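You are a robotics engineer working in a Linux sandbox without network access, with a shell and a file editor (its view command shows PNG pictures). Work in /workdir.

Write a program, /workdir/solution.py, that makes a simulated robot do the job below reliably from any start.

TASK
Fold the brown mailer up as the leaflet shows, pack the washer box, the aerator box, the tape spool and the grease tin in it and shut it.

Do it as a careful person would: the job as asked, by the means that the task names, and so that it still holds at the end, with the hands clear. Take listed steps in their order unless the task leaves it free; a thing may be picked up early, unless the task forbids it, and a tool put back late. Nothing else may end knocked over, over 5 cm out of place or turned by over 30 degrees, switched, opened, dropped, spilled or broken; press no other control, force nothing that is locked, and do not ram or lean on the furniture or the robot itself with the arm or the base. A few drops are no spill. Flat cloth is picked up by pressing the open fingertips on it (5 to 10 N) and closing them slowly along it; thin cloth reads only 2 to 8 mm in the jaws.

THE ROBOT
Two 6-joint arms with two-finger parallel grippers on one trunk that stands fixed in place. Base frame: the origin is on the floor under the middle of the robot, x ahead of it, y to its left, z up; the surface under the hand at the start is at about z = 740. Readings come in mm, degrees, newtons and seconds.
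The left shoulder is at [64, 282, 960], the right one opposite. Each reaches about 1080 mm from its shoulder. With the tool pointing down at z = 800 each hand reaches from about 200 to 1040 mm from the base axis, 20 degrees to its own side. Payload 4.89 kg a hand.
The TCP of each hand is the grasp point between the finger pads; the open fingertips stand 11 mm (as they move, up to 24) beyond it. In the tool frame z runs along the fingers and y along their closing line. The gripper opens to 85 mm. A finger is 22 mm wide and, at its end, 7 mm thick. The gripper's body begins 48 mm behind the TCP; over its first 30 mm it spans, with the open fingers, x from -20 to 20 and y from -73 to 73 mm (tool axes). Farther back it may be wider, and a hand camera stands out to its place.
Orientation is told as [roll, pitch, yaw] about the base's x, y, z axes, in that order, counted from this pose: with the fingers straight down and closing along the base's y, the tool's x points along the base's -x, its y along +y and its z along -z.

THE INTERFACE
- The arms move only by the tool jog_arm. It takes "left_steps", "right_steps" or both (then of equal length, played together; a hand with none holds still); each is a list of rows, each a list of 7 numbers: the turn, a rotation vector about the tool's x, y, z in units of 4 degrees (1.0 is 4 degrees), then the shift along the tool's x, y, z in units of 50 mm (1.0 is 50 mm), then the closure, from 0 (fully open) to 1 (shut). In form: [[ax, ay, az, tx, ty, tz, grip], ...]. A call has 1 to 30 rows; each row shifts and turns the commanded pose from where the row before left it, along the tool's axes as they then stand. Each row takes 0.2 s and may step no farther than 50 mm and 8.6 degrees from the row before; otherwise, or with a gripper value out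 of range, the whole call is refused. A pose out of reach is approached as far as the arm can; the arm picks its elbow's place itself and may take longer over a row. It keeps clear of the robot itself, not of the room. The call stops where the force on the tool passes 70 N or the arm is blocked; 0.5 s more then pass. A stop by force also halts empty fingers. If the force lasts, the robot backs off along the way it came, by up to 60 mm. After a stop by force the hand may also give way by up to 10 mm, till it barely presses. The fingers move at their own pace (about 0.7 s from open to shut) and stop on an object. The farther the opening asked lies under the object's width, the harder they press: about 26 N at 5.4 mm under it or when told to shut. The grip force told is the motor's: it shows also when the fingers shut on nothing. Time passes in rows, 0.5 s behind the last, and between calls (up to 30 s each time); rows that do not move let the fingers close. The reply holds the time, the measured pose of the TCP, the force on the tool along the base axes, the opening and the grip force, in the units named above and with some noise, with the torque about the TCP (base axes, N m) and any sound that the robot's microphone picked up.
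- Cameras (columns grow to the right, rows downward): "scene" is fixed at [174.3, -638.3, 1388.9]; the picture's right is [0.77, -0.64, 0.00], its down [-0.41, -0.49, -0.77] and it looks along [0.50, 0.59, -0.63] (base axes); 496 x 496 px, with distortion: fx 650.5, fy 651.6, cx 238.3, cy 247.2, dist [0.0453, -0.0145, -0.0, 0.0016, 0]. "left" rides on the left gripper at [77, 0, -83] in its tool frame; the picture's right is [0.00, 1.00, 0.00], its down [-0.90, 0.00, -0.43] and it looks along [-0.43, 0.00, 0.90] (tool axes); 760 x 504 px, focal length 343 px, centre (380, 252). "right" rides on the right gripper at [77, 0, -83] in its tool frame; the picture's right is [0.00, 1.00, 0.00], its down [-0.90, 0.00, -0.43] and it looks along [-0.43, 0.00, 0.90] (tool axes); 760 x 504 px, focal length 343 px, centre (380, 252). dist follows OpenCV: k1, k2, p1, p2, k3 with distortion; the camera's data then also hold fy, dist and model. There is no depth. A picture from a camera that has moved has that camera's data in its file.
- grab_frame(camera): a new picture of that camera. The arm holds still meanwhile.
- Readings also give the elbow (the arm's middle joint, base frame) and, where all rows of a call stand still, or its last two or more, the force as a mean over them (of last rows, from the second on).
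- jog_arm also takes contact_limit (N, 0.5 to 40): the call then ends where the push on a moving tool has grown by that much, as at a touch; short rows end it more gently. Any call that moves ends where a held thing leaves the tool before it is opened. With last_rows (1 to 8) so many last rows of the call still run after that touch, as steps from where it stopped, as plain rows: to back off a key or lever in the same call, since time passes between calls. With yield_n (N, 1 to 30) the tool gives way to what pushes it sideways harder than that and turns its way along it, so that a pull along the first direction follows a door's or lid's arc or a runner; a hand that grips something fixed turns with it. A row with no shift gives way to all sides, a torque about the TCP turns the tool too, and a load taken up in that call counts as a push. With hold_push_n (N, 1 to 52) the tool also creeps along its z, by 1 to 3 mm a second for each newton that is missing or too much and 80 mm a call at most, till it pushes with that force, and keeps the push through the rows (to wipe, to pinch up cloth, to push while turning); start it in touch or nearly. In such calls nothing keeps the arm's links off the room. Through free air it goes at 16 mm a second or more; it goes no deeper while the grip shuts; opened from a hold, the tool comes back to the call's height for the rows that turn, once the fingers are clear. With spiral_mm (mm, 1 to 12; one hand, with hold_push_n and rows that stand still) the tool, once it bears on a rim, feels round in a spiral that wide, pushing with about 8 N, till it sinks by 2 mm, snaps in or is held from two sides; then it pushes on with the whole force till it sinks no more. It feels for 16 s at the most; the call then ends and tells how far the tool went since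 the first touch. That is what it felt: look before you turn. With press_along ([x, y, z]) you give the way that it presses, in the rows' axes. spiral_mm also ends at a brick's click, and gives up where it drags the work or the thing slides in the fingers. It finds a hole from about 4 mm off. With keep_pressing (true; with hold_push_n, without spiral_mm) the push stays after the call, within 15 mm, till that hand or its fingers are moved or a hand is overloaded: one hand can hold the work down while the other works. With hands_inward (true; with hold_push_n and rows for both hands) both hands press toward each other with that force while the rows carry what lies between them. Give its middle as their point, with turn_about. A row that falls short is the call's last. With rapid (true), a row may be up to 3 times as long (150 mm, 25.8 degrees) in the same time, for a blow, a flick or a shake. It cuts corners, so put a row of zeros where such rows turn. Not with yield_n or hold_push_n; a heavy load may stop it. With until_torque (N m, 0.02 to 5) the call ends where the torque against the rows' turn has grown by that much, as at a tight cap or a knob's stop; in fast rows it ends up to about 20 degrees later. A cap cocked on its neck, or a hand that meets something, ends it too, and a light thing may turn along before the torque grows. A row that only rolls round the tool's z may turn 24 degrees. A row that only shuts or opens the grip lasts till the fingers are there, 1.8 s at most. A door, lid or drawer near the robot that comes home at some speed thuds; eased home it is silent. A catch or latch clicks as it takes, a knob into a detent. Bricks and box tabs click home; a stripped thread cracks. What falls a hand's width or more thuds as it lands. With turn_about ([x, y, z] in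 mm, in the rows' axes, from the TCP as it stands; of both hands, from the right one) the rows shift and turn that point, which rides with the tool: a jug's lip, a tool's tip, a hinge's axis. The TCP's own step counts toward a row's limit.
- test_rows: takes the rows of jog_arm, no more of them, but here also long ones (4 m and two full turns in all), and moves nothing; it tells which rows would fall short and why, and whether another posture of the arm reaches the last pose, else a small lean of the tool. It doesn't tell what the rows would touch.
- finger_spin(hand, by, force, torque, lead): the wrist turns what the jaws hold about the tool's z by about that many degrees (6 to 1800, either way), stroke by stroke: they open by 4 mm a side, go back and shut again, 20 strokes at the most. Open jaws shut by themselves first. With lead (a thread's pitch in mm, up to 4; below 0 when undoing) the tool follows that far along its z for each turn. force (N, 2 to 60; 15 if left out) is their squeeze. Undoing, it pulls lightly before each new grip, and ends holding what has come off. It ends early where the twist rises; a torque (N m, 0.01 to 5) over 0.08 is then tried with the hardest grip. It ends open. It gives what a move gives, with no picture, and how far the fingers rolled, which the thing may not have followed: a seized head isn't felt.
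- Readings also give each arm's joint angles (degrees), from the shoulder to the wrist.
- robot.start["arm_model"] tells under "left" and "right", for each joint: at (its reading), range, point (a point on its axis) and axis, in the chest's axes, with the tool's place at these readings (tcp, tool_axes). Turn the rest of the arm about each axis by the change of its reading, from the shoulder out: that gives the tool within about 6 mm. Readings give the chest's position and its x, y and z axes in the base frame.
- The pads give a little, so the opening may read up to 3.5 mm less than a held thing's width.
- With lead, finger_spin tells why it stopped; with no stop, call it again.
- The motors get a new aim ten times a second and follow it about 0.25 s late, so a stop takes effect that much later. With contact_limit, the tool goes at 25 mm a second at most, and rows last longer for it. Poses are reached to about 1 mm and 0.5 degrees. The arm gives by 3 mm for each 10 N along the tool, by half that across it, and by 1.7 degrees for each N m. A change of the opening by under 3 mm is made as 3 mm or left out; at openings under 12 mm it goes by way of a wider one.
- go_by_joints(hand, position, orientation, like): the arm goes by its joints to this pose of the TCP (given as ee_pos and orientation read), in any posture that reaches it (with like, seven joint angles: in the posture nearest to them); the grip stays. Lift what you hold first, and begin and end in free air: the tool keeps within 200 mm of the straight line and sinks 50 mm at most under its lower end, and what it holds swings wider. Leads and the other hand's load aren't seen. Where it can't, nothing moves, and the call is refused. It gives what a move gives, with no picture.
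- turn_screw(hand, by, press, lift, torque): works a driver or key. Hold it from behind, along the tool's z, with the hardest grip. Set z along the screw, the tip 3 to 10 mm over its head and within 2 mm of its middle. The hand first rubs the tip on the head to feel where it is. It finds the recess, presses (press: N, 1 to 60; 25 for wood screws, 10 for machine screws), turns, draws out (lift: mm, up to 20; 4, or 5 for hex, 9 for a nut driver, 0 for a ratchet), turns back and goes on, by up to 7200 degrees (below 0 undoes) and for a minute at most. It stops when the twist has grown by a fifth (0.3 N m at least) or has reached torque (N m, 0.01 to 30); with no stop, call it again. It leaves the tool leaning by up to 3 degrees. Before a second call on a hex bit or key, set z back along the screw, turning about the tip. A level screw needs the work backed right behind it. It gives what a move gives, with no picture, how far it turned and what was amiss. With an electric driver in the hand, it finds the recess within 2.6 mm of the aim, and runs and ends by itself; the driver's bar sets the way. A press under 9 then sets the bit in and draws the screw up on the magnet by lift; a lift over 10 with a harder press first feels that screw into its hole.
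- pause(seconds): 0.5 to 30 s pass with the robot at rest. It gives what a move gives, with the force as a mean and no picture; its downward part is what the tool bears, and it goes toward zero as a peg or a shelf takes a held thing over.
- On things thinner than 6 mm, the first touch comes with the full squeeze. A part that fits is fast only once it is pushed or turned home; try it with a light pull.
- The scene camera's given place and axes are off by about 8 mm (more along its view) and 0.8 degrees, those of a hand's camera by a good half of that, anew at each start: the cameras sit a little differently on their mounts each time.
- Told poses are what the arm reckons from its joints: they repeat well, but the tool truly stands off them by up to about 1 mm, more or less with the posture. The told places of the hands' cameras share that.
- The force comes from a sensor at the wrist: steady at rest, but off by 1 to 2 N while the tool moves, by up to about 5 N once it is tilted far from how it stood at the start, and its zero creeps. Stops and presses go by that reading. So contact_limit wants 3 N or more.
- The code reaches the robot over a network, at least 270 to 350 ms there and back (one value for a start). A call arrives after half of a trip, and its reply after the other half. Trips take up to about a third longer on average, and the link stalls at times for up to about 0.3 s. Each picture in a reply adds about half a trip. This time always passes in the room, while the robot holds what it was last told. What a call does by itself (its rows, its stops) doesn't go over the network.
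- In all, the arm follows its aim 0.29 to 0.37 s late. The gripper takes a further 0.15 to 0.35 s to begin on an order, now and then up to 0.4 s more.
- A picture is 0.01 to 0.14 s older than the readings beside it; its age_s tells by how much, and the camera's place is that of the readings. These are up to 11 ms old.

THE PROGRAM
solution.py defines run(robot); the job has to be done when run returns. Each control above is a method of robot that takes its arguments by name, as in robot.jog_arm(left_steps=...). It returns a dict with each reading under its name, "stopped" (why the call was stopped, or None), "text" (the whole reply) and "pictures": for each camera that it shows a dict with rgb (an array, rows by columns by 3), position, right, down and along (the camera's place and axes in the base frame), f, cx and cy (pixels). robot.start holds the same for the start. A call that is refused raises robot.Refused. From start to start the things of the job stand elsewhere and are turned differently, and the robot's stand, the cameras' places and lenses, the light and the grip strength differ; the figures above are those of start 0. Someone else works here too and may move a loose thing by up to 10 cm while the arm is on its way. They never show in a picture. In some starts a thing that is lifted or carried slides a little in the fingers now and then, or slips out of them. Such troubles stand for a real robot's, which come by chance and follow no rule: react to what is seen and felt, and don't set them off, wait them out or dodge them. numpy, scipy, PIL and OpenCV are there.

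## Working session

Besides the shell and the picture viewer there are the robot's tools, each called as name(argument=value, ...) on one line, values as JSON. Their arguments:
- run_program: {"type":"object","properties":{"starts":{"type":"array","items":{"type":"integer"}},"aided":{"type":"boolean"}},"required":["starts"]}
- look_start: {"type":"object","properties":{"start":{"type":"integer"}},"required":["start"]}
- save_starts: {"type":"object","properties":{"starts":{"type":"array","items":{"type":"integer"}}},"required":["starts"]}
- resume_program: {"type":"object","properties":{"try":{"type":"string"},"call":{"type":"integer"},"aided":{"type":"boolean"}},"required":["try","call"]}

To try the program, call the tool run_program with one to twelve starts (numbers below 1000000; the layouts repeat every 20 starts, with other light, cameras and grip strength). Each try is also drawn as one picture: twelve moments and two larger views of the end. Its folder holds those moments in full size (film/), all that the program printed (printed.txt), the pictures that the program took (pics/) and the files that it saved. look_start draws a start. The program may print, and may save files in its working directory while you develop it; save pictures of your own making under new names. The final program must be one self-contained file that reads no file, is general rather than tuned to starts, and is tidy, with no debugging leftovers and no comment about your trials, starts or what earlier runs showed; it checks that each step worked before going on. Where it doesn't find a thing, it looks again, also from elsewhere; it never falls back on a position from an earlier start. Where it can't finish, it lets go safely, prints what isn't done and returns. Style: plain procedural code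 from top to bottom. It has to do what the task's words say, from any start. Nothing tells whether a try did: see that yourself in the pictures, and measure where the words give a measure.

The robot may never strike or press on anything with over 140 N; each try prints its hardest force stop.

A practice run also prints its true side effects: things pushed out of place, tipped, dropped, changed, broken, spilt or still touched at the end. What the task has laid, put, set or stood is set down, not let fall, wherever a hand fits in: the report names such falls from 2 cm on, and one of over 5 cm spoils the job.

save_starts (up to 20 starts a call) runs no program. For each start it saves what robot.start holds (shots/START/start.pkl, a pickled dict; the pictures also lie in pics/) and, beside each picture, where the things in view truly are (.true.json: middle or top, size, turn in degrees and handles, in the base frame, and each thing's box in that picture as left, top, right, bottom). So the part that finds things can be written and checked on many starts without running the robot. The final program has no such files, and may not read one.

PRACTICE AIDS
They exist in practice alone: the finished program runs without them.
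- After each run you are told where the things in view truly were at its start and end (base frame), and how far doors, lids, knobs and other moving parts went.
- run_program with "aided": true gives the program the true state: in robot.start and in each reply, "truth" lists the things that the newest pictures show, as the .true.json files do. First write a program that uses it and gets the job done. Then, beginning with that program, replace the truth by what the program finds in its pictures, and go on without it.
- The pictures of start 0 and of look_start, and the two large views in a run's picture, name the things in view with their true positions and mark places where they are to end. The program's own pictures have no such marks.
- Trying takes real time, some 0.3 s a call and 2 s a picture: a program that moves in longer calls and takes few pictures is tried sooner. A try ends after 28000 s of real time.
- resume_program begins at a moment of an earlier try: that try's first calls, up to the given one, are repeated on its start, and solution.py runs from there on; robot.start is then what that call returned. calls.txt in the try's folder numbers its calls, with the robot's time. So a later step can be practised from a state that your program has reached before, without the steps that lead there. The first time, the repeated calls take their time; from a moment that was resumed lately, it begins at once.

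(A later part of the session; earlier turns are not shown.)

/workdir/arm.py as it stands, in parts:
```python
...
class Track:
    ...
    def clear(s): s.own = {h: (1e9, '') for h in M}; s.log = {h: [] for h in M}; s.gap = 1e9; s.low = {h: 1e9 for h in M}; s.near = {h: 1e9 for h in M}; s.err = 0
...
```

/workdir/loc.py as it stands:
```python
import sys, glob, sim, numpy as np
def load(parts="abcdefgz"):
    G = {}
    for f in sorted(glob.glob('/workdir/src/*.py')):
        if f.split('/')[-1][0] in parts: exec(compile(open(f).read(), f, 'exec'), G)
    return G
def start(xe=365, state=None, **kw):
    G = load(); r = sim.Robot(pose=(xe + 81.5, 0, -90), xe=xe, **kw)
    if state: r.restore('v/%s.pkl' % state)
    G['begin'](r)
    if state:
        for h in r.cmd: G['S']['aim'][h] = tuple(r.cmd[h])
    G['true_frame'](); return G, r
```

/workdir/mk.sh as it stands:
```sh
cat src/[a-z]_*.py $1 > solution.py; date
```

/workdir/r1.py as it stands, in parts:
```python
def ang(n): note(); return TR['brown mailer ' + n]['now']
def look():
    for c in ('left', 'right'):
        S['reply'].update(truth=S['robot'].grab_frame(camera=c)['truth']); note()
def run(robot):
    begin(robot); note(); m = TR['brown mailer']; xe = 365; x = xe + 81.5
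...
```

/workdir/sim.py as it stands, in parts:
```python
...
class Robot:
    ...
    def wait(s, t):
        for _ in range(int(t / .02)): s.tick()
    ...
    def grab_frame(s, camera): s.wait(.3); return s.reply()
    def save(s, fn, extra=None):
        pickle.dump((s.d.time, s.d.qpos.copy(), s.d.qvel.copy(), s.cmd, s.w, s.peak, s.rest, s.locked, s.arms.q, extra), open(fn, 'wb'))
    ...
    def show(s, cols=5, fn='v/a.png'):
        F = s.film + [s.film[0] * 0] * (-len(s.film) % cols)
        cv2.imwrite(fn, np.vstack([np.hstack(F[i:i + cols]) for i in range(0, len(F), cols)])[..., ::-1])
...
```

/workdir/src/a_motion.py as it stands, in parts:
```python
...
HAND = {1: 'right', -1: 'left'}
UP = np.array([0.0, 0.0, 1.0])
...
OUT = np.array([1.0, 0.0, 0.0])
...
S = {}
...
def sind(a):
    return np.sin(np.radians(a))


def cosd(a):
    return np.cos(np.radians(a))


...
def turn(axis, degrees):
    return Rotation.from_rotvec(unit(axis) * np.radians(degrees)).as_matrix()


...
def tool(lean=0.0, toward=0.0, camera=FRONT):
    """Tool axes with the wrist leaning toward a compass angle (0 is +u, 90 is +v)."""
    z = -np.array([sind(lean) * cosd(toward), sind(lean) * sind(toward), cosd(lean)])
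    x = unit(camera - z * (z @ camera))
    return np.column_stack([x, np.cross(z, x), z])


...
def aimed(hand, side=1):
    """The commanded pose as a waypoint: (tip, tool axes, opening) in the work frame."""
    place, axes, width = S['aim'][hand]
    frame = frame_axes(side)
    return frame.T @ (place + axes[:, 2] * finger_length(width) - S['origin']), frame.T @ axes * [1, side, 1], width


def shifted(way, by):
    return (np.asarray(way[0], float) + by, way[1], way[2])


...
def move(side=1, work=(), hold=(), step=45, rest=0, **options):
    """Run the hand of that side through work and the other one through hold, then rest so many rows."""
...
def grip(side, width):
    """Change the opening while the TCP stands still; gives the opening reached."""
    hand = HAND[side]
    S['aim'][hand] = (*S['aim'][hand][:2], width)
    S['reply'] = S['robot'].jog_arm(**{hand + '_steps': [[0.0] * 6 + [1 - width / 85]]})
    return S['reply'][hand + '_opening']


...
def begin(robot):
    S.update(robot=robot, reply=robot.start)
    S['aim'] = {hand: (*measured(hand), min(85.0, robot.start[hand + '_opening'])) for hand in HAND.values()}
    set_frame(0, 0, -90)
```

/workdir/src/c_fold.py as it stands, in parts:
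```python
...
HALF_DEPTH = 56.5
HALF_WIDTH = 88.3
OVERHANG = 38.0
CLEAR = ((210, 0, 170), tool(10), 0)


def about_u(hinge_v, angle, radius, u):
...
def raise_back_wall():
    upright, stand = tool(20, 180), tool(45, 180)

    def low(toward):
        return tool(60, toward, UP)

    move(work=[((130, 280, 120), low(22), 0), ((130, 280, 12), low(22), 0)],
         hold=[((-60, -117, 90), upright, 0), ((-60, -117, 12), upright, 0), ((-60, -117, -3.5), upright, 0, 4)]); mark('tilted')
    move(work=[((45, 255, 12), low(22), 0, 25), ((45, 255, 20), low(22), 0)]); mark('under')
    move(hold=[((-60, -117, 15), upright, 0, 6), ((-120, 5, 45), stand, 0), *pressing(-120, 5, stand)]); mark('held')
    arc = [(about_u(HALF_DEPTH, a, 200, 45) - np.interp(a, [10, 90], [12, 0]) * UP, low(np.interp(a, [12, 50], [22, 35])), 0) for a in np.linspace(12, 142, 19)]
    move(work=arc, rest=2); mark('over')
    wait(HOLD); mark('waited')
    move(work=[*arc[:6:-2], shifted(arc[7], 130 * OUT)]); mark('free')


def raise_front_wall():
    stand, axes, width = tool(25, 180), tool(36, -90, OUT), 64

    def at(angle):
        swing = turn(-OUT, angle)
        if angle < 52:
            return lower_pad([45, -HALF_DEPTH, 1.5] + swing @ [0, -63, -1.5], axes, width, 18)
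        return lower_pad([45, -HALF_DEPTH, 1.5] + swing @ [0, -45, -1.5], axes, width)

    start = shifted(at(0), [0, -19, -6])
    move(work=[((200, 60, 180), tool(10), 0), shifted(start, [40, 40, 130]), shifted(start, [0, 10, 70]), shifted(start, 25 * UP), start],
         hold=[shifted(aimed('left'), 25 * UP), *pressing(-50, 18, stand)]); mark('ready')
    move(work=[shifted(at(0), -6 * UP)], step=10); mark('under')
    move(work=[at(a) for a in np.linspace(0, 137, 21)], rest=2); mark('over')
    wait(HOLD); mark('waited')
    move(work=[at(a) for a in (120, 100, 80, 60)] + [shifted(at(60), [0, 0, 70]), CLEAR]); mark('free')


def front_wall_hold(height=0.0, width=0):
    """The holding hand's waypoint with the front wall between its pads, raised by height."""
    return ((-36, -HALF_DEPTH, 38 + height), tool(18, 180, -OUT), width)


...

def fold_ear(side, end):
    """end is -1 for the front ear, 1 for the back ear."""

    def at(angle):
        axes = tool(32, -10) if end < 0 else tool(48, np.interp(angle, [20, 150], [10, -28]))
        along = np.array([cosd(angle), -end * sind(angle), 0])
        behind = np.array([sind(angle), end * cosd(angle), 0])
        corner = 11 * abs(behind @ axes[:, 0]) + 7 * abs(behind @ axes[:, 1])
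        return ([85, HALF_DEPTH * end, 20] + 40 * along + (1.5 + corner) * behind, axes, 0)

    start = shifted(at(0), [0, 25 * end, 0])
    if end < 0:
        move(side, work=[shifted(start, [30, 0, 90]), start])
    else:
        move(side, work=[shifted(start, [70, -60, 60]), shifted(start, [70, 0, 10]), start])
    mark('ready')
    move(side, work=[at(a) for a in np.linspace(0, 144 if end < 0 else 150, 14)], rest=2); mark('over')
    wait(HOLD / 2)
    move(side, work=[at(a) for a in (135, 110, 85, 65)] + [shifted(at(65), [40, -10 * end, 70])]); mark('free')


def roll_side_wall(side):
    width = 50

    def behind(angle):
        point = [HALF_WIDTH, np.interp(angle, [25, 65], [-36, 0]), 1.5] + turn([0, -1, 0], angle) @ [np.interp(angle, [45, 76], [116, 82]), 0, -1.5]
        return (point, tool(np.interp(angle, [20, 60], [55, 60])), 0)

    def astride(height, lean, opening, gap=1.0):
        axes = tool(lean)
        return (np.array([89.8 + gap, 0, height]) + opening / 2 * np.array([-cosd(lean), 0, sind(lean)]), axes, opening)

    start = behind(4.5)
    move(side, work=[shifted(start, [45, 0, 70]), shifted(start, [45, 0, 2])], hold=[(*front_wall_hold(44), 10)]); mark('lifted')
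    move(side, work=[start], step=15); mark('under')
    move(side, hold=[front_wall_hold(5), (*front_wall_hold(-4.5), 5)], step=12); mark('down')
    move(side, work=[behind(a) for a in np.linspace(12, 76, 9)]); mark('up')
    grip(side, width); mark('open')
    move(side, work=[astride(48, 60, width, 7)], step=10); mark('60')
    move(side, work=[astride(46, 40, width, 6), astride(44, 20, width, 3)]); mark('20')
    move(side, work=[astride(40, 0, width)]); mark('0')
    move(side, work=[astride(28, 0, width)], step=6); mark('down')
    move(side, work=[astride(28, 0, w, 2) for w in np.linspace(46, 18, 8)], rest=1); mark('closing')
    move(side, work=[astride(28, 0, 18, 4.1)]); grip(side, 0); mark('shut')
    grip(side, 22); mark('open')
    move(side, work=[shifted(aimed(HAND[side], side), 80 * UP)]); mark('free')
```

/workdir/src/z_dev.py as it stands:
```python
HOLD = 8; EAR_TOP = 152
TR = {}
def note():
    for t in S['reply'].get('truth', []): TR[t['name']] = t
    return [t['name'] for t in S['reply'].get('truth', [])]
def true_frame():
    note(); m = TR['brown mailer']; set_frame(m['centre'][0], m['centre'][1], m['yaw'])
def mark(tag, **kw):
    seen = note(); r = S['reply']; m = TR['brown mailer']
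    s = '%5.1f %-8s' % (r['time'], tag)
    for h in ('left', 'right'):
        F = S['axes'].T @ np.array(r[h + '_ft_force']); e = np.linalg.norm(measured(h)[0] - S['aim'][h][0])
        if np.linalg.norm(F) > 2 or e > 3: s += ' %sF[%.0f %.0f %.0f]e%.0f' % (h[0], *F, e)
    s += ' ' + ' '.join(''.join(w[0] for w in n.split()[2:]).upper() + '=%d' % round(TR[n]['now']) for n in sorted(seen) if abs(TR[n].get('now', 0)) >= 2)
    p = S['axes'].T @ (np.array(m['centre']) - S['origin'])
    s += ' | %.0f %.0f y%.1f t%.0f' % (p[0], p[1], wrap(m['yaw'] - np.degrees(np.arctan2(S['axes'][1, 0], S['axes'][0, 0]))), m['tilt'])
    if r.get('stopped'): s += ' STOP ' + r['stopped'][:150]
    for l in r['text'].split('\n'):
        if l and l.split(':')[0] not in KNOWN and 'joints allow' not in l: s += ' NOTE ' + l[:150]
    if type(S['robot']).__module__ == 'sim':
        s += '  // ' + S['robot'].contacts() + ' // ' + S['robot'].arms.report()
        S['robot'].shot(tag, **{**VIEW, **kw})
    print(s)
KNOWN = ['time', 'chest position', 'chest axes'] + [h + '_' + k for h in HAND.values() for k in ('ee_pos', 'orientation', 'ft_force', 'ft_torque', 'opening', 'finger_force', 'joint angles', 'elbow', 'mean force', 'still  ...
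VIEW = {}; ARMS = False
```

```bash
cd /workdir && python3 - <<'E'
s=open('src/c_fold.py').read()
a=s.index("def front_wall_hold"); b=s.index("def fold_ear")
s=s[:a]+'''def wall_hold(angle, rise=0.0, width=0, tilt=0.0):
    """The holding hand's waypoint with the front wall between its pads, the wall standing at that angle.

    rise lifts the hand, below 0 it presses; tilt tips the box back about its rear crease.
    """
    lean, tip_back = turn(OUT, 90 - angle), turn(OUT, -tilt)
    tip = np.array([-36, -2 * HALF_DEPTH, 1.5]) + lean @ [0, 0, 36.5 + rise]
    return (tip_back @ tip + [0, HALF_DEPTH, 0], tip_back @ lean @ tool(18, 180, -OUT), width)


def take_front_wall(side, angle):
    tip, axes, _ = aimed(HAND[-side], side)
    move(side, hold=[((tip[0], min(tip[1], -5), max(tip[2], 80)), axes, 0), wall_hold(angle, 60, 36), wall_hold(angle, 0, 36), wall_hold(angle, 0, 20)]); mark('astride')
    grip(-side, 0); mark('pinched')


def leave_front_wall(side, angle):
    grip(-side, 30)
    move(side, hold=[wall_hold(angle, 70, 30), (CLEAR[0] * np.array([-1, 1, 1]), tool(10, 180), 0)]); mark('left')


def change_hands(side, angle):
    """The hand of this side stops holding the front wall and the other one takes over."""
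    move(-side, hold=[wall_hold(angle)])
    take_front_wall(side, angle)
    leave_front_wall(-side, angle)
    move(side, hold=[wall_hold(angle, PRESS)])


def carry_box(side, x):
    by = x - S['origin'][0]
    move(side, hold=[wall_hold(SLACK, tilt=3), (*shifted(wall_hold(SLACK, tilt=3), [0, by, 0]), 22), shifted(wall_hold(SLACK, PRESS), [0, by, 0])])
    S['origin'][0] = x; mark('carried')


'''+s[b:]
s=s.replace("OVERHANG = 38.0\n","OVERHANG = 38.0\nSLACK = 79.0\nPRESS = -4.5\n").replace("(-60, -117, -3.5)","(-60, -117, -5)")
a=s.index("def roll_side_wall")
s=s[:a]+'''def behind_side_wall(angle):
    point = [HALF_WIDTH, np.interp(angle, [25, 65], [-36, 0]), 1.5] + turn([0, -1, 0], angle) @ [np.interp(angle, [45, 76], [116, 82]), 0, -1.5]
    return (point, tool(np.interp(angle, [20, 60], [55, 60])), 0)


def raise_side_wall(side, top):
    start = behind_side_wall(4.5)
    move(side, work=[shifted(start, [45, 0, 70]), shifted(start, [45, 0, 2])], hold=[wall_hold(SLACK + a / 4, tilt=a) for a in np.linspace(0, 24, 6)]); mark('lifted')
    move(side, work=[start], step=15); mark('under')
    move(side, hold=[*(wall_hold(SLACK + a / 4, tilt=a) for a in np.linspace(20, 0, 6)), wall_hold(SLACK, PRESS)]); mark('down')
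    move(side, work=[behind_side_wall(a) for a in np.linspace(12, top, 11)]); mark('up')


def let_side_wall_go(side):
    wait(HOLD / 2)
    move(side, work=[*(behind_side_wall(a) for a in (70, 55, 40, 30)), shifted(behind_side_wall(30), [50, 0, 40])]); mark('free')


def roll_side_wall(side):
    width = 50

    def astride(height, lean, opening, gap=1.0):
        axes = tool(lean)
        return (np.array([89.8 + gap, 0, height]) + opening / 2 * np.array([-cosd(lean), 0, sind(lean)]), axes, opening)

    grip(side, width); mark('open')
    move(side, work=[astride(48, 60, width, 7)], hold=[wall_hold(90, PRESS)], step=10); mark('60')
    move(side, work=[astride(46, 40, width, 6), astride(44, 20, width, 3)]); mark('20')
    move(side, work=[astride(40, 0, width)]); mark('0')
    move(side, work=[astride(28, 0, width)], step=6); mark('down')
    move(side, work=[astride(28, 0, w, 2) for w in np.linspace(46, 18, 8)], rest=1); mark('closing')
    move(side, work=[astride(28, 0, 18, 4.1)]); grip(side, 0); mark('shut')
    grip(side, 22); mark('open')
    move(side, work=[shifted(aimed(HAND[side], side), 80 * UP)]); mark('free')


def fold_sides():
    take_front_wall(1, SLACK); carry_box(1, 500)
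    for end in (1, -1):
        fold_ear(1, end)
    change_hands(-1, SLACK)
    for end in (1, -1):
        fold_ear(-1, end)
    raise_side_wall(-1, 86); let_side_wall_go(-1)
    change_hands(1, SLACK)
    raise_side_wall(1, 76); roll_side_wall(1)
    change_hands(-1, 90)
    move(-1, work=[shifted(behind_side_wall(30), [50, 0, 40]), *(behind_side_wall(a) for a in np.linspace(30, 76, 7))]); mark('up')
    roll_side_wall(-1)
'''
s=s.replace("144 if end < 0 else 150","152 if end < 0 else 156")
s=s.replace("return ([85, HALF_DEPTH * end, 20] + 40 * along","return ([85, HALF_DEPTH * end, 20] + 40 * along")
open('src/c_fold.py','w').write(s)
E
cat > t1.py <<'E'
import loc, sys, numpy as np
G, r = loc.start(305); S = G['S']; G['VIEW'].update(az=-50, at=(0, 60, 60), dist=900)
G['move'](work=[((147, 70, 70), G['tool'](), 0)], hold=[((-147, 70, 70), G['tool'](), 0)]); r.arms.clear()
G['raise_back_wall'](); G['raise_front_wall'](); r.save('v/fw.pkl')
r.show(6)
E
cat > t2.py <<'E'
import loc, sys, numpy as np
G, r = loc.start(305, 'fw'); S = G['S']; r.x0 = 500; G['VIEW'].update(az=-25, el=35, at=(0, 0, 60), dist=700)
G['fold_sides'](); r.save('v/s2.pkl')
r.show(8)
E
python3 t1.py >/dev/null; time python3 t2.py | sed 's/[LR]:pad-\?1-FW [0-9]*,\? \?//g' | cut -c1-220
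```

```text
 57.9 astride  BW=80 FW=81 L=3 | -0 -0 y0.0 t0  // L:pad1-base 7 // 
 59.8 pinched  lF[-0 -0 -2]e1 BW=80 FW=79 L=3 | -0 -0 y0.0 t0  // // 
 62.3 carried  lF[0 -2 11]e4 BW=80 FW=79 L=3 | -1 0 y-0.0 t0  // // 
 65.0 ready    lF[0 -2 11]e4 BW=80 FW=79 L=3 | -1 0 y-0.0 t0  // // 
 69.1 over     lF[-1 -3 8]e3 rF[1 -1 -2]e1 BW=76 FW=79 L=3 RBE=146 | -2 -1 y0.3 t0  // R:follower1-RBE 1, R:pad-1-RBE 3, R:pad1-RBE 25 // 
 75.2 free     lF[4 -4 10]e4 BW=80 FW=79 L=3 RBE=84 | -1 -1 y0.3 t0  // R:pad1-RBE 1 // 
 77.3 ready    lF[5 -4 10]e4 BW=80 FW=79 L=3 RBE=84 | -0 -1 y0.2 t0  // // 
 81.4 over     lF[3 -2 11]e4 rF[1 1 -2]e1 BW=80 FW=79 L=3 RBE=84 RFE=147 | -1 0 y0.4 t0  // R:follower1-RFE 2, R:pad1-RFE 2 // 
 87.5 free     lF[3 -2 12]e4 BW=80 FW=79 L=3 RBE=84 RFE=85 | -1 0 y0.2 t0  // R:pad1-RFE 1 // 
 92.7 astride  BW=80 FW=79 L=3 RBE=84 RFE=85 | -1 0 y0.1 t0  // // gap 58
 94.6 pinched  rF[-0 0 -2]e1 BW=80 FW=79 L=3 RBE=84 RFE=85 | -1 -0 y0.0 t0  // // gap 58
100.2 left     rF[-0 0 -2]e1 BW=80 FW=79 L=3 RBE=84 RFE=85 | -1 -0 y0.0 t0  // // gap 58
104.0 ready    rF[-0 -2 11]e4 BW=80 FW=79 L=3 RBE=84 RFE=85 | -1 -0 y0.0 t0  // // 
108.1 over     lF[-1 -1 -2]e1 rF[-0 -2 11]e4 BW=75 FW=79 LBE=149 L=3 RBE=84 RFE=85 | -1 -0 y0.1 t0  // L:follower-1-LBE 0, L:pad-1-LBE 3, // 
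114.2 free     rF[-1 -2 11]e4 BW=80 FW=79 LBE=86 L=3 RBE=84 RFE=85 | -1 -0 y0.1 t0  // L:pad-1-LBE 1, // 
116.3 ready    rF[-1 -2 11]e4 BW=80 FW=79 LBE=86 L=3 RBE=84 RFE=85 | -1 -0 y0.1 t0  // // 
120.4 over     lF[-1 1 -2]e1 rF[-1 -1 11]e4 BW=80 FW=79 LBE=86 LFE=149 L=3 RBE=84 RFE=85 | -1 1 y-0.4 t0  // L:follower-1-LFE 2, L:pad-1-LFE 2, // 
126.5 free     rF[-2 -1 11]e4 BW=80 FW=79 LBE=86 LFE=86 L=3 RBE=84 RFE=85 | -1 1 y-0.3 t0  // L:pad-1-LFE 1, // 
128.6 lifted   BW=74 FW=86 LBE=86 LFE=86 L=3 RBE=84 RFE=85 | -1 6 y0.0 t23  // // 
130.3 under    lF[-8 0 -2]e3 rF[8 -0 -2]e3 BW=74 FW=86 LBE=86 LFE=86 L=3 RBE=84 RFE=85 | 3 6 y0.2 t23  // L:follower-1-LIW 7, // 
132.6 down     lF[-2 -1 -2]e1 rF[2 -2 11]e4 BW=80 FW=79 LBE=86 LFE=86 LIW=6 LOW=10 LWT=6 L=3 RBE=84 RFE=85 | 1 1 y-0.6 t0  // L:follower-1-LIW 7, // 
135.7 up       lF[-1 0 -2]e1 rF[1 -1 11]e4 BW=80 FW=79 LBE=89 LFE=89 LIW=2 LOW=86 LWT=3 L=3 RBE=84 RFE=85 | 0 1 y-0.6 t0  // L:follower-1-LIW 3, L:pad-1-LIW 2, // 
141.8 free     rF[1 -1 11]e4 BW=80 FW=79 LBE=86 LFE=86 LOW=45 L=3 RBE=84 RFE=85 | 0 1 y-0.5 t0  // L:follower-1-LIW 0, L:pad-1-LIW 1, // 
147.2 astride  rF[0 -0 -2]e1 BW=80 FW=79 LBE=86 LFE=86 LIW=-34 LOW=45 LWT=-8 L=3 RBE=84 RFE=85 | 7 -0 y0.0 t0  // L:pad1-LIW 25, // gap 58
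149.1 pinched  lF[0 -0 -2]e1 BW=80 FW=79 LBE=86 LFE=86 LIW=-34 LOW=45 LWT=-8 L=3 RBE=84 RFE=85 | 7 -0 y0.0 t0  // // gap 58
154.7 left     lF[-0 -0 -2]e1 BW=80 FW=79 LBE=86 LFE=86 LIW=-34 LOW=45 LWT=-8 L=3 RBE=84 RFE=85 | 7 -0 y0.0 t0  // // gap 58
158.3 lifted   BW=74 FW=85 LBE=86 LFE=86 LIW=-34 LOW=46 LWT=-8 L=3 RBE=84 RFE=85 | 7 6 y-0.1 t24  // // 
160.0 under    lF[-4 -0 -2]e1 rF[4 0 -2]e1 BW=75 FW=88 LBE=86 LFE=86 LIW=-34 LOW=46 LWT=-8 L=3 RBE=84 RFE=85 RIW=4 ROW=5 RWT=4 | 3 7 y-0.6 t21  // R:follower1-RIW 9 // 
162.3 down     lF[-5 -1 10]e4 rF[2 -0 -2]e1 BW=80 FW=79 LBE=86 LFE=86 LIW=-34 LOW=45 LWT=-8 L=3 RBE=84 RFE=85 RIW=7 ROW=11 RWT=8 | 4 1 y0.8 t0  // R:follower1-RIW 3 // 
165.4 up       lF[-6 -0 9]e4 BW=80 FW=79 LBE=86 LFE=86 LIW=-34 LOW=45 LWT=-8 L=3 RBE=87 RFE=87 RIW=2 ROW=80 RWT=3 | 4 1 y0.9 t0  // R:follower1-RIW 2, R:pad1-RIW 2 // 
167.3 open     lF[-5 0 7]e3 rF[1 0 -2]e1 BW=80 FW=79 LBE=86 LFE=86 LIW=-34 LOW=45 LWT=-8 L=3 RBE=88 RFE=88 RIW=4 ROW=85 RWT=5 | 4 1 y0.8 t0  // R:pad1-RIW 2 // 
169.0 60       lF[-6 2 7]e3 rF[3 -0 0]e1 BW=80 FW=90 LBE=86 LFE=86 LIW=-34 LOW=45 LWT=-8 L=3 RBE=92 RFE=90 RIW=11 ROW=90 RWT=29 | 4 2 y0.8 t0  // R:pad1-RIW 4 // 
171.1 20       lF[-6 1 7]e3 rF[2 0 2]e1 BW=84 FW=90 LBE=86 LFE=86 LIW=-34 LOW=45 LWT=-8 L=4 RBE=100 RFE=90 RIW=25 ROW=90 RWT=73 | 4 1 y0.8 t0  // R:pad-1-ROW 1, R:pad1-RIW 4 // 
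172.6 0        lF[-7 1 7]e3 rF[5 0 4]e2 BW=85 FW=90 LBE=86 LFE=86 LIW=-34 LOW=45 LWT=-8 L=4 RBE=95 RFE=90 RIW=48 ROW=90 RWT=74 | 3 1 y0.8 t0  // R:pad-1-ROW 5, R:pad1-RIW 4 // 
173.9 down     lF[-7 1 7]e3 rF[5 0 3]e2 BW=85 FW=90 LBE=86 LFE=86 LIW=-34 LOW=45 LWT=-8 L=4 RBE=95 RFE=90 RIW=60 ROW=90 RWT=72 | 3 1 y0.7 t0  // R:pad-1-ROW 6, R:pad1-RIW 3 // 
176.6 closing  lF[-6 2 4]e2 rF[3 0 -1]e1 BW=86 FW=90 LBE=86 LFE=86 LIW=-34 LOW=45 LWT=-8 L=4 RBE=92 RFE=90 RIW=98 ROW=90 RWT=68 | 4 2 y0.7 t0  // R:pad-1-ROW 10, R:pad1-RIW 3 // 
179.6 shut     lF[-7 0 2]e2 rF[9 -0 -2]e3 BW=88 FW=90 LBE=86 LFE=86 LIW=-34 LOW=45 LWT=-8 L=4 RBE=90 RFE=90 RIW=90 ROW=90 RWT=90 | 3 1 y0.5 t0 NOTE sound: click  // R:box-lid 1, R:pad-1-ROW 22, R:pad1-RIW 12 // 
181.5 open     lF[-2 0 1]e1 BW=88 FW=90 LBE=86 LFE=86 LIW=-34 LOW=45 LWT=-8 L=3 RBE=90 RFE=90 RIW=90 ROW=90 RWT=90 | 6 1 y0.3 t0  // R:pad-1-ROW 10, R:pad1-RIW 9 // 
182.8 free     BW=88 FW=90 LBE=86 LFE=86 LIW=-34 LOW=45 LWT=-8 L=3 RBE=90 RFE=90 RIW=90 ROW=90 RWT=90 | 6 1 y0.3 t0  // R:box-TF 0 // 
187.8 astride  lF[-0 0 -2]e1 BW=88 FW=88 LBE=86 LFE=86 LIW=-34 LOW=45 LWT=-8 L=4 RBE=90 RFE=90 RIW=90 ROW=90 RWT=90 | 6 0 y0.1 t2  // R:box-TF 0 // gap 58
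189.7 pinched  rF[-0 0 -2]e1 BW=88 FW=88 LBE=86 LFE=86 LIW=-34 LOW=45 LWT=-8 L=4 RBE=90 RFE=90 RIW=90 ROW=90 RWT=90 | 6 0 y0.0 t2  // // gap 58
195.1 left     rF[-0 0 -2]e1 BW=88 FW=88 LBE=86 LFE=86 LIW=-34 LOW=45 LWT=-8 L=4 RBE=90 RFE=90 RIW=90 ROW=90 RWT=90 | 6 0 y0.0 t2  // // gap 58
199.9 up       BW=88 FW=90 LBE=86 LFE=86 LIW=-34 LOW=45 LWT=-8 L=4 RBE=90 RFE=90 RIW=90 ROW=90 RWT=90 | 6 -0 y0.0 t0  // // 
201.8 open     BW=88 FW=90 LBE=86 LFE=86 LIW=-34 LOW=45 LWT=-8 L=4 RBE=90 RFE=90 RIW=90 ROW=90 RWT=90 | 6 -0 y0.0 t0  // // 
203.5 60       BW=88 FW=90 LBE=86 LFE=86 LIW=-34 LOW=37 LWT=-8 L=4 RBE=90 RFE=90 RIW=90 ROW=90 RWT=90 | 6 -0 y0.0 t0  // L:follower1-LIW 1, // 
205.6 20       rF[1 0 1]e1 BW=88 FW=90 LBE=86 LFE=86 LIW=-34 LOW=45 LWT=-8 L=4 RBE=90 RFE=90 RIW=90 ROW=90 RWT=90 | 7 1 y-0.4 t0  // L:box-LLW 9, L:follower1-LIW 0, // 
207.1 0        BW=88 FW=90 LBE=86 LFE=86 LIW=-34 LOW=45 LWT=-8 L=3 RBE=90 RFE=90 RIW=90 ROW=90 RWT=90 | 7 1 y-0.4 t0  // L:box-LLW 0, L:box-TF 0, // 
208.4 down     BW=88 FW=90 LBE=86 LFE=86 LIW=-34 LOW=45 LWT=-8 L=4 RBE=90 RFE=90 RIW=90 ROW=90 RWT=90 | 7 1 y-0.3 t0  // L:box-lid 0, L:box-TF 0, // 
211.1 closing  BW=88 FW=90 LBE=86 LFE=86 LIW=-34 LOW=45 LWT=-8 L=4 RBE=90 RFE=90 RIW=90 ROW=90 RWT=90 | 7 1 y-0.3 t0  // L:box-lid 0, // 
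214.1 shut     lF[4 -1 -3]e2 rF[-3 1 1]e1 BW=88 FW=90 LBE=86 LFE=86 LIW=-34 LOW=45 LWT=-8 L=4 RBE=90 RFE=90 RIW=90 ROW=90 RWT=90 | 5 1 y-0.1 t0  // L:pad-1-LBE 7, L:pad-1-LFE 10, L:pad1-LBE 7, L:pad1-LFE 11, // 
216.0 open     BW=88 FW=90 LBE=86 LFE=86 LIW=-34 LOW=45 LWT=-8 L=3 RBE=90 RFE=90 RIW=90 ROW=90 RWT=90 | 6 0 y0.1 t0  // L:box-lid 0, L:pad-1-LFE 1, // 
217.3 free     BW=88 FW=90 LBE=86 LFE=86 LIW=-34 LOW=45 LWT=-8 L=4 RBE=90 RFE=90 RIW=90 ROW=90 RWT=90 | 6 0 y0.1 t0  // L:box-lid 1, // 
real	1m9.415s
user	1m9.085s
sys	0m0.141s
```

```bash
cd /workdir && python3 - <<'E'
s=open('src/c_fold.py').read()
s=s.replace("CLEAR = ((210, 0, 170), tool(10), 0)","CLEAR = ((210, -20, 180), tool(10), 0)")
s=s.replace("""    tip, axes, _ = aimed(HAND[-side], side)
    move(side, hold=[((tip[0], min(tip[1], -5), max(tip[2], 80)), axes, 0), wall_hold(angle, 60, 36), wall_hold(angle, 0, 36),""","""    move(side, hold=[wall_hold(angle, 80, 36), wall_hold(angle, 0, 36),""")
s=s.replace("+ [shifted(at(60), [0, 0, 70]), CLEAR]); mark('free')","+ [shifted(at(60), [0, 0, 70]), CLEAR],\n         hold=[aimed('left')] * 4 + [((-50, 0, 30), stand, 0), ((-60, -20, 100), stand, 0)]); mark('free')")
s=s.replace("[np.interp(angle, [45, 76], [116, 82]), 0, -1.5]","[np.interp(angle, [5, 12, 45, 76], [124, 116, 116, 82]), 0, -1.5]").replace("[25, 65], [-36, 0]","[25, 65], [-41, 0]")
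s=s.replace("shifted(behind_side_wall(30), [50, 0, 40])]); mark('free')","shifted(behind_side_wall(30), [60, 0, 40]), shifted(CLEAR, 30 * OUT), shifted(CLEAR, -80 * OUT)]); mark('free')")
s=s.replace("move(-1, work=[shifted(behind_side_wall(30), [50, 0, 40]),","move(-1, work=[shifted(CLEAR, 40 * OUT), shifted(behind_side_wall(30), [60, 0, 40]),")
s=s.replace("move(side, hold=[wall_hold(angle, 70, 30), (CLEAR[0]","move(side, hold=[wall_hold(angle, 110, 30), (CLEAR[0]")
open('src/c_fold.py','w').write(s)
E
python3 t1.py |tail -1; time python3 t2.py | sed 's/[LR]:pad-\?1-FW [0-9]*,\? \?//g; s/[LR][FB]E=8[0-9] //g' | cut -c1-200 | tail -42
```

```text
 53.5 free     BW=80 FW=81 L=3 | 1 -2 y0.6 t0  // L:box-LLW 0, L:pad1-base 12, R:pad1-FW 2 // 
 94.0 pinched  rF[-0 0 -2]e1 BW=80 FW=79 L=3 | -1 -0 y0.0 t0  // // gap 58
 99.8 left     rF[-0 0 -2]e1 BW=80 FW=79 L=3 | -1 -0 y0.0 t0  // // gap 58
103.6 ready    rF[-0 -2 11]e4 BW=80 FW=79 L=3 | -1 -0 y0.0 t0  // // 
107.7 over     lF[-1 -1 -2]e1 rF[-0 -2 11]e4 BW=75 FW=79 LBE=149 L=3 | -1 -0 y0.1 t0  // L:follower-1-LBE 0, L:pad-1-LBE 2, // 
113.8 free     rF[-1 -2 11]e4 BW=80 FW=79 L=3 | -1 -0 y0.1 t0  // L:pad-1-LBE 1, // 
115.9 ready    rF[-1 -2 11]e4 BW=80 FW=79 L=3 | -1 -0 y0.1 t0  // // 
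120.0 over     lF[-1 1 -2]e1 rF[-1 -1 11]e4 BW=80 FW=79 LFE=149 L=3 | -1 1 y-0.4 t0  // L:follower-1-LFE 2, L:pad-1-LFE 2, // 
126.1 free     rF[-2 -1 11]e4 BW=80 FW=79 L=3 | -1 1 y-0.3 t0  // L:pad-1-LFE 1, // 
128.2 lifted   BW=74 FW=86 L=3 | -1 6 y0.0 t23  // // 
129.9 under    BW=74 FW=86 L=3 | -1 6 y0.0 t23  // // 
132.2 down     lF[-1 -0 -2]e1 rF[1 -2 11]e4 BW=80 FW=79 LIW=4 LOW=8 LWT=5 L=3 | 0 1 y-0.5 t0  // L:follower-1-LIW 2, // 
135.3 up       lF[-1 0 -2]e1 rF[0 -2 12]e4 BW=80 FW=79 LIW=2 LOW=87 LWT=3 L=3 | 0 1 y-0.4 t0  // L:follower-1-LIW 3, L:pad-1-LIW 2, // 
143.2 free     rF[-1 -1 13]e4 BW=80 FW=79 LOW=45 L=3 | -0 1 y-0.3 t0  // L:follower-1-LIW 0, L:pad-1-LIW 1, // 
148.2 astride  BW=80 FW=79 LOW=45 L=3 | -1 0 y-0.1 t0  // // gap 58
150.1 pinched  BW=80 FW=79 LOW=45 L=3 | -1 0 y0.0 t0  // // gap 58
155.9 left     BW=80 FW=79 LOW=45 L=3 | -1 -0 y-0.0 t0  // // gap 58
159.5 lifted   BW=74 FW=86 LOW=45 L=3 | -0 6 y-0.0 t23  // // 
161.2 under    BW=74 FW=86 LOW=45 L=3 | -1 6 y-0.0 t23  // // 
163.5 down     lF[-1 -2 12]e4 rF[2 -0 -2]e1 BW=80 FW=79 LOW=45 L=3 RIW=4 ROW=7 RWT=5 | -1 1 y0.4 t0  // R:follower1-RIW 2 // 
166.6 up       lF[-0 -2 12]e4 BW=80 FW=79 LOW=45 L=3 RIW=2 ROW=76 RWT=3 | -1 1 y0.3 t0  // R:follower1-RIW 3, R:pad1-RIW 2 // 
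168.5 open     lF[-0 -1 12]e4 rF[1 -0 -2]e1 BW=80 FW=79 LOW=45 L=3 RIW=4 ROW=82 RWT=5 | -1 1 y0.3 t0  // R:pad1-RIW 1 // 
170.2 60       lF[-0 1 12]e4 rF[3 0 1]e1 BW=80 FW=90 LOW=45 L=3 RBE=92 RFE=90 RIW=11 ROW=90 RWT=21 | -1 1 y0.3 t0  // R:pad1-RIW 3 // 
172.3 20       lF[-0 1 12]e4 rF[2 0 3]e1 BW=84 FW=90 LOW=45 L=4 RBE=100 RFE=90 RIW=28 ROW=90 RWT=72 | -1 1 y0.3 t0  // R:pad1-RIW 5 // 
173.8 0        lF[-0 1 12]e4 BW=86 FW=90 LOW=45 L=4 RBE=95 RFE=90 RIW=49 ROW=90 RWT=76 | -1 1 y0.3 t0  // R:pad1-RIW 5 // 
175.1 down     lF[0 0 13]e4 BW=86 FW=90 LOW=45 L=4 RBE=93 RFE=90 RIW=59 ROW=90 RWT=76 | -1 1 y0.3 t0  // R:pad1-RIW 3 // 
177.8 closing  lF[1 0 12]e4 rF[-3 -0 -3]e1 BW=87 FW=90 LOW=45 L=4 RBE=90 RFE=90 RIW=90 ROW=89 RWT=79 | -1 1 y0.2 t0  // R:pad-1-ROW 4, R:pad1-RIW 3 // 
180.8 shut     lF[2 0 12]e4 rF[-0 -0 -2]e1 BW=88 FW=90 LOW=45 L=4 RBE=90 RFE=90 RIW=90 ROW=90 RWT=90 | -0 1 y0.1 t0 NOTE sound: click  // R:pad-1-ROW 11, R:pad1-RIW 12 // 
182.7 open     lF[2 0 12]e4 BW=88 FW=90 LOW=45 L=4 RBE=90 RFE=90 RIW=90 ROW=90 RWT=90 | -0 0 y0.1 t0  // R:pad-1-ROW 8, R:pad1-RIW 9 // 
184.0 free     lF[2 0 11]e4 BW=88 FW=90 LOW=45 L=3 RBE=90 RFE=90 RIW=90 ROW=90 RWT=90 | -0 0 y0.1 t0  // R:box-TF 0 // 
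188.8 astride  BW=88 FW=90 LOW=45 L=4 RBE=90 RFE=90 RIW=90 ROW=90 RWT=90 | -0 0 y-0.1 t0  // R:box-TF 0 // gap 58
190.7 pinched  BW=88 FW=90 LOW=45 L=4 RBE=90 RFE=90 RIW=90 ROW=90 RWT=90 | -0 0 y-0.1 t0  // // gap 58
196.3 left     BW=88 FW=90 LOW=45 L=4 RBE=90 RFE=90 RIW=90 ROW=90 RWT=90 | -0 0 y-0.1 t0  // // gap 58
201.3 up       rF[0 -1 11]e4 BW=88 FW=90 LOW=78 LWT=2 L=4 RBE=90 RFE=90 RIW=90 ROW=90 RWT=90 | -0 0 y-0.1 t0  // L:follower-1-LIW 0, L:pad-1-LIW 1, // 
203.2 open     lF[-1 -0 -2]e1 rF[0 -1 11]e4 BW=88 FW=90 LIW=3 LOW=84 LWT=4 L=4 RBE=90 RFE=90 RIW=90 ROW=90 RWT=90 | -0 0 y-0.1 t0  // L:pad-1-LIW 1, // 
204.9 60       lF[-3 0 1]e1 rF[0 -0 11]e4 BW=88 FW=90 LBE=90 LFE=90 LIW=11 LOW=90 LWT=23 L=4 RBE=90 RFE=90 RIW=90 ROW=90 RWT=90 | -0 0 y-0.1 t0  // L:pad-1-LIW 3, // 
207.0 20       rF[3 0 11]e4 BW=88 FW=90 LBE=90 LFE=90 LIW=9 LOW=90 LWT=88 L=4 RBE=90 RFE=90 RIW=90 ROW=90 RWT=90 | 2 1 y-1.2 t0  // L:box-LLW 12, L:pad-1-LIW 4, // 
208.5 0        rF[3 0 11]e4 BW=88 FW=90 LBE=90 LFE=90 LIW=32 LOW=90 LWT=91 L=4 RBE=90 RFE=90 RIW=90 ROW=90 RWT=90 | 2 1 y-1.2 t0  // L:pad-1-LIW 4, // 
209.8 down     rF[3 0 11]e4 BW=88 FW=90 LBE=90 LFE=90 LIW=43 LOW=90 LWT=91 L=4 RBE=90 RFE=90 RIW=90 ROW=90 RWT=90 | 2 1 y-1.1 t0  // L:pad-1-LIW 3, // 
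212.5 closing  lF[3 -1 -3]e1 rF[0 0 10]e3 BW=88 FW=90 LBE=90 LFE=90 LIW=77 LOW=89 LWT=91 L=4 RBE=90 RFE=90 RIW=90 ROW=90 RWT=90 | 0 1 y-0.5 t0  // L:pad-1-LIW 4, L:pad1-LOW 5, // 
215.5 shut     lF[-1 -1 -3]e1 rF[-0 0 9]e3 BW=88 FW=90 LBE=90 LFE=90 LIW=90 LOW=90 LWT=90 L=4 RBE=90 RFE=90 RIW=90 ROW=90 RWT=90 | -0 1 y-0.3 t0 NOTE sound: click  // L:pad-1-LIW 12, L:pad1-LOW 11, //
217.4 open     rF[-0 0 9]e3 BW=88 FW=90 LBE=90 LFE=90 LIW=90 LOW=90 LWT=90 L=4 RBE=90 RFE=90 RIW=90 ROW=90 RWT=90 | -0 1 y-0.3 t0  // L:pad-1-LIW 9, L:pad1-LOW 9, // 
218.7 free     rF[-0 0 9]e3 BW=88 FW=90 LBE=90 LFE=90 LIW=90 LOW=90 LWT=90 L=3 RBE=90 RFE=90 RIW=90 ROW=90 RWT=90 | -0 1 y-0.3 t0  // L:box-TF 0, // 
real	1m11.633s
user	1m11.571s
sys	0m0.142s
```

```bash
cd /workdir && python3 - <<'E'
s=open('src/c_fold.py').read()
s=s.replace("[25, 65], [-41, 0]","[25, 65], [-41, -12]").replace("np.array([89.8 + gap, 0, height])","np.array([89.8 + gap, -12, height])")
open('src/c_fold.py','w').write(s)
s=open('src/z_dev.py').read()
s=s.replace("def true_frame():","def ang(n): note(); return TR['brown mailer ' + n]['now']\ndef look():\n    for c in ('left', 'right'):\n        S['reply'].update(truth=S['robot'].grab_frame(camera=c)['truth']); note()\ndef true_frame():")
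s=s.replace("def mark(tag, **kw):\n","def mark(tag, **kw):\n    if tag in QUIET: return\n")
s=s.replace("VIEW = {}","QUIET = []; VIEW = {}")
s=s.replace("if abs(TR[n].get('now', 0)) >= 2)","if 'now' in TR[n] and abs(TR[n]['now'] - LAST.get(n, 0)) >= 1.5 and LAST.update({n: TR[n]['now']}) is None)")
s=s.replace("TR = {}","TR = {}; LAST = {}")
open('src/z_dev.py','w').write(s)
E
cat > r2.py <<'E'
def run(robot):
    begin(robot); look(); true_frame(); QUIET.extend(['astride', 'left', 'ready', 'under'])
    move(hold=[((-50, 0, 30), tool(25, 180), 0), ((-60, -20, 100), tool(25, 180), 0)])
    fold_sides()
    look()
E
sh mk.sh r2.py
```

```text
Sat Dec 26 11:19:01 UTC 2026
```

resume_program(try="019_start14", call=17, aided=true)

```text
start 14: the program ran to its end; ended at 250 s after 73 calls; force stops 0; side effects: parcel front is still touched; picture: runs/020_start14/film.png
truly, at the start (base frame, mm): brown mailer middle [521.0, 36.0, 741.0], turned -84.0 degrees; washer box middle [528.0, 307.0, 749.0], turned -152.0 degrees; brown mailer inside top [525.0, 37.0, 743.0], turned -84.0 degrees; aerator box middle [674.0, -140.0, 749.0], turned -18.0 degrees; tape spool middle [753.0, 242.0, 748.0], turned -133.0 degrees; grease tin middle [483.0, -329.0, 748.0], turned -41.0 degrees; brown mailer right inner wall middle [541.0, -152.0, 741.0], turned to 0.0 degrees (shut 90.0, open 0.0); brown mailer right wall top middle [537.0, -118.0, 741.0], turned to 0.0 degrees (shut 90.0, open 0.0); brown mailer right outer wall middle [534.0, -83.0, 741.0], turned to -0.0 degrees (shut 90.0, open 0.0); brown mailer right front ear middle [446.0, -82.0, 741.0], turned to -0.0 degrees (shut 90.0, open 0.0); brown mailer right back ear middle [619.0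, -64.0, 741.0], turned to 0.0 degrees (shut 90.0, open 0.0); brown mailer right lid wing middle [705.0, -45.0, 741.0], turned to 0.0 degrees (shut 90.0, open 0.0); brown mailer front wall middle [433.0, 27.0, 741.0], turned to 0.0 degrees (shut 90.0, open 0.0); brown mailer left lid wing middle [683.0, 155.0, 741.0], turned to 0.0 degrees (shut 90.0, open 0.0); brown mailer left inner wall middle [500.0, 224.0, 741.0], turned to 0.0 degrees (shut 90.0, open 0.0); brown mailer back wall middle [608.0, 46.0, 741.0], turned to -0.0 degrees (shut 90.0, open 0.0)
truly, at the end (base frame, mm): brown mailer middle [500.0, 6.0, 744.0], turned -89.0 degrees; washer box middle [528.0, 307.0, 749.0], turned -152.0 degrees; brown mailer inside top [504.0, 6.0, 746.0], turned -89.0 degrees; aerator box middle [673.0, -146.0, 749.0], turned -5.0 degrees; tape spool middle [753.0, 242.0, 748.0], turned -133.0 degrees; grease tin middle [482.0, -283.0, 748.0], turned -42.0 degrees; brown mailer front wall middle [444.0, 4.0, 775.0], turned to 89.6 degrees (shut 90.0, open 0.0); brown mailer left inner wall middle [499.0, 108.0, 821.0], turned to 64.9 degrees (shut 90.0, open 0.0); brown mailer right front ear middle [470.0, -82.0, 772.0], turned to 86.1 degrees (shut 90.0, open 0.0); brown mailer left wall top middle [498.0, 133.0, 801.0], turned to 28.2 degrees (shut 90.0, open 0.0); brown mailer right inner wall middle [503.0, -104.0, 814.0], turned to 64.2 degrees (shut 90.0, open 0.0); brown mailer right outer wall middle [503.0, -104.0, 765.0], turned to 48.6 degrees (shut 90.0, open 0.0); brown mailer left front ear middle [467.0, 90.0, 777.0], turned to 87.7 degrees (shut 90.0, open 0.0); brown mailer left outer wall middle [498.0, 113.0, 772.0], turned to 50.8 degrees (shut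 90.0, open 0.0); brown mailer right wall top middle [503.0, -127.0, 791.0], turned to 27.9 degrees (shut 90.0, open 0.0); brown mailer right back ear middle [545.0, -81.0, 778.0], turned to 85.8 degrees (shut 90.0, open 0.0)
truly, parts that move: brown mailer right inner wall turns from 90 (shut) to 0 (open) degrees: 0 at the start, 0 to 110.6 on the way, 64.2 at the end; brown mailer right wall top turns from 90 (shut) to 0 (open) degrees: 0 at the start, 0 to 57.1 on the way, 27.9 at the end; brown mailer right outer wall turns from 90 (shut) to 0 (open) degrees: -0 at the start, -0 to 90.4 on the way, 48.6 at the end; brown mailer right front ear turns from 90 (shut) to 0 (open) degrees: -0 at the start, -0 to 144.5 on the way, 86.1 at the end; brown mailer right back ear turns from 90 (shut) to 0 (open) degrees: 0 at the start, -1.2 to 147.9 on the way, 85.8 at the end; brown mailer right lid wing turns from 90 (shut) to 0 (open) degrees: 0 at the start, 0 to 0 on the way, 0 at the end; brown mailer front wall turns from 90 (shut) to 0 (open) degrees: 0 at the start, -3.6 to 133.8 on the way, 89.6 at the end; brown mailer left lid wing turns from 90 (shut) to 0 (open) degrees: 0 at the start, 0 to 0 on the way, 0 at the end
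E=151 | 1 2 y0.0 t0
150.2 free     lF[-0 1 -2]e6 rF[1 -0 9]e4 LFE=88 | 1 2 y0.0 t0
152.6 lifted   lF[1 1 -3]e6 BW=70 FW=85 | 1 6 y0.0 t24
156.8 down     lF[-4 0 1]e5 rF[-1 -1 10]e4 FW=78 LIW=3 LOW=7 LWT=4 | 2 2 y-1.0 t0
160.0 up       lF[-1 1 -5]e6 rF[-1 -0 9]e4 LBE=87 LOW=85 | 1 2 y0.0 t0
168.8 free     lF[-0 0 -1]e7 rF[-1 -0 9]e4 LIW=1 LWT=1 | 1 2 y0.0 t0
176.1 pinched  lF[1 4 -1]e7 rF[-1 -4 0]e1 LBE=83 LOW=45 | -0 -1 y1.0 t0
186.2 lifted   lF[1 2 -2]e7 rF[-1 0 11]e4 BW=68 FW=86 | 1 6 y0.0 t24
190.3 down     lF[-1 -2 9]e3 rF[5 0 18]e6 FW=79 RIW=4 ROW=9 RWT=5 | 1 -2 y0.0 t0
193.5 up       lF[0 -1 8]e3 rF[3 1 -0]e1 RFE=86 ROW=76 | 1 -2 y0.0 t0
195.2 open     lF[-0 -2 9]e3 rF[2 1 -0]e1 RFE=88 ROW=83 | 1 -2 y0.0 t0
197.0 60       lF[-1 -2 10]e3 rF[3 1 1]e2 FW=90 RBE=92 RFE=90 RIW=13 ROW=90 RWT=20 | 1 -2 y0.0 t0
199.2 20       lF[-1 -2 10]e3 rF[3 1 4]e3 RBE=100 RIW=40 RWT=57 | 1 -2 y0.0 t0
200.9 0        lF[-1 -2 11]e3 rF[2 0 2]e1 RBE=92 RIW=84 RWT=40 | 1 -2 y0.0 t0
202.3 down     lF[-1 -2 10]e3 rF[-0 -0 6]e3 RIW=95 RWT=36 | 1 -2 y0.0 t0
206.0 closing  lF[15 1 8]e5 rF[-18 -2 3]e6 RBE=89 RIW=110 RWT=28 | 7 -1 y-1.0 t0
208.3 shut     lF[16 1 8]e5 rF[-20 -1 3]e7  | 7 -1 y-1.0 t0
210.9 open     lF[6 0 9]e3 rF[-1 2 0]e10  | 4 -1 y-1.0 t0
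212.7 free     lF[-0 0 0]e3 RBE=86 RFE=86 RIW=64 ROW=50 | 3 -1 y0.0 t0 STOP stopped in row 2 (right hand): the held thing left the tool; the commanded pose is now the measured one NOTE stopped in row 2 (right hand): the held thing left the tool; the commanded pose is now the measured one
219.9 pinched  lF[-0 2 -1]e3 FW=87 RFE=84 | 2 -0 y0.0 t2
230.5 up       lF[0 1 -4]e3 FW=90 LOW=75 RFE=86 | 2 -0 y0.0 t0
232.4 open     lF[0 1 -4]e3 LBE=86 LOW=83 | 2 -0 y0.0 t0
234.2 60       lF[-2 0 -0]e3 rF[2 0 1]e0 LBE=92 LFE=90 LIW=12 LOW=90 LWT=21 | 2 -0 y0.0 t0
236.4 20       lF[-1 1 2]e2 LBE=99 LIW=54 LWT=52 | 3 -0 y0.0 t0
237.9 0        lF[0 0 2]e2 LBE=93 LIW=88 LWT=40 | 2 1 y0.0 t0
239.3 down     lF[2 -1 8]e2 LBE=91 LIW=99 LWT=35 | 2 -0 y0.0 t0
242.1 closing  lF[21 -2 3]e7 rF[-20 2 -0]e6 LBE=89 LIW=110 LWT=30 | -5 0 y1.0 t0
245.1 shut     lF[22 -2 3]e8 rF[-20 2 -1]e6  | -7 0 y1.0 t0
247.7 open     lF[2 1 -0]e13 rF[-2 -1 -0]e1  | -1 -1 y1.0 t0
249.1 free     rF[-0 1 2]e1 LBE=83 LFE=88 LIW=65 LOW=51 LWT=28 ROW=49 | -2 0 y0.0 t2 STOP stopped in row 2 (left hand): the held thing left the tool; the commanded pose is now the measured one NOTE stopped in row 2 (left hand): the held thing left the tool; the commanded pose is now the measured one
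```

```bash
cd /workdir && head -16 runs/020_start14/printed.txt | cut -c1-250; cat runs/020_start14/calls.txt | tail -32 | tr '\n' ';'; ls runs/020_start14/pics runs/020_start14/film
```

```text
 78.7 pinched  lF[-0 0 -1]e6 BW=77 FW=79 L=2 | -0 -2 y0.0 t0
 80.7 carried  lF[-0 -1 12]e2  | -0 -2 y0.0 t0
 87.7 over     lF[-0 -1 11]e3 BW=72 RBE=148 | -0 -2 y0.0 t0
 94.7 free     lF[-0 -1 9]e3 RBE=86 | -0 -2 y0.0 t0
101.1 over     lF[-0 -0 9]e3 RFE=144 | -0 -1 y0.0 t0
108.1 free     lF[-1 -0 8]e3 RFE=84 | -0 -1 y0.0 t0
115.4 pinched  lF[1 4 -1]e6 rF[-0 -3 0]e1  | -0 -1 y0.0 t0
129.8 over     lF[-1 -1 -2]e7 rF[0 -2 11]e4 LBE=143 | 1 1 y0.0 t0
136.8 free     lF[1 1 -4]e7 rF[1 -1 10]e4 LBE=83 | 1 1 y0.0 t0
143.1 over     lF[-0 1 -2]e7 rF[1 0 9]e4 LFE=151 | 1 2 y0.0 t0
150.2 free     lF[-0 1 -2]e6 rF[1 -0 9]e4 LFE=88 | 1 2 y0.0 t0
152.6 lifted   lF[1 1 -3]e6 BW=70 FW=85 | 1 6 y0.0 t24
156.8 down     lF[-4 0 1]e5 rF[-1 -1 10]e4 FW=78 LIW=3 LOW=7 LWT=4 | 2 2 y-1.0 t0
160.0 up       lF[-1 1 -5]e6 rF[-1 -0 9]e4 LBE=87 LOW=85 | 1 2 y0.0 t0
168.8 free     lF[-0 0 -1]e7 rF[-1 -0 9]e4 LIW=1 LWT=1 | 1 2 y0.0 t0
176.1 pinched  lF[1 4 -1]e7 rF[-1 -4 0]e1 LBE=83 LOW=45 | -0 -1 y1.0 t0
59 188.0 s jog_arm;60 190.3 s jog_arm;61 193.5 s jog_arm;62 195.2 s jog_arm;63 197.0 s jog_arm;64 199.2 s jog_arm;65 200.9 s jog_arm;66 202.3 s jog_arm;67 206.0 s jog_arm;68 207.2 s jog_arm;69 208.3 s jog_arm;70 210.9 s jog_arm;71 212.7 s jog_arm;72 213.9 s jog_arm;73 218.4 s jog_arm;74 219.9 s jog_arm;75 221.5 s jog_arm;76 225.4 s jog_arm;77 226.5 s jog_arm;78 230.5 s jog_arm;79 232.4 s jog_arm;80 234.2 s jog_arm;81 236.4 s jog_arm;82 237.9 s jog_arm;83 239.3 s jog_arm;84 242.1 s jog_arm;85 243.9 s jog_arm;86 245.1 s jog_arm;87 247.7 s jog_arm;88 249.1 s jog_arm;89 249.4 s grab_frame;90 249.9 s grab_frame;runs/020_start14/film:
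00_0s.png
01_18s.png
02_29s.png
03_56s.png
04_77s.png
05_92s.png
06_114s.png
07_130s.png
08_157s.png
09_188s.png
10_211s.png
11_250s.png

runs/020_start14/pics:
028_left.json
028_left.png
030_right.json
030_right.png
118_left.json
118_left.png
119_right.json
119_right.png
```

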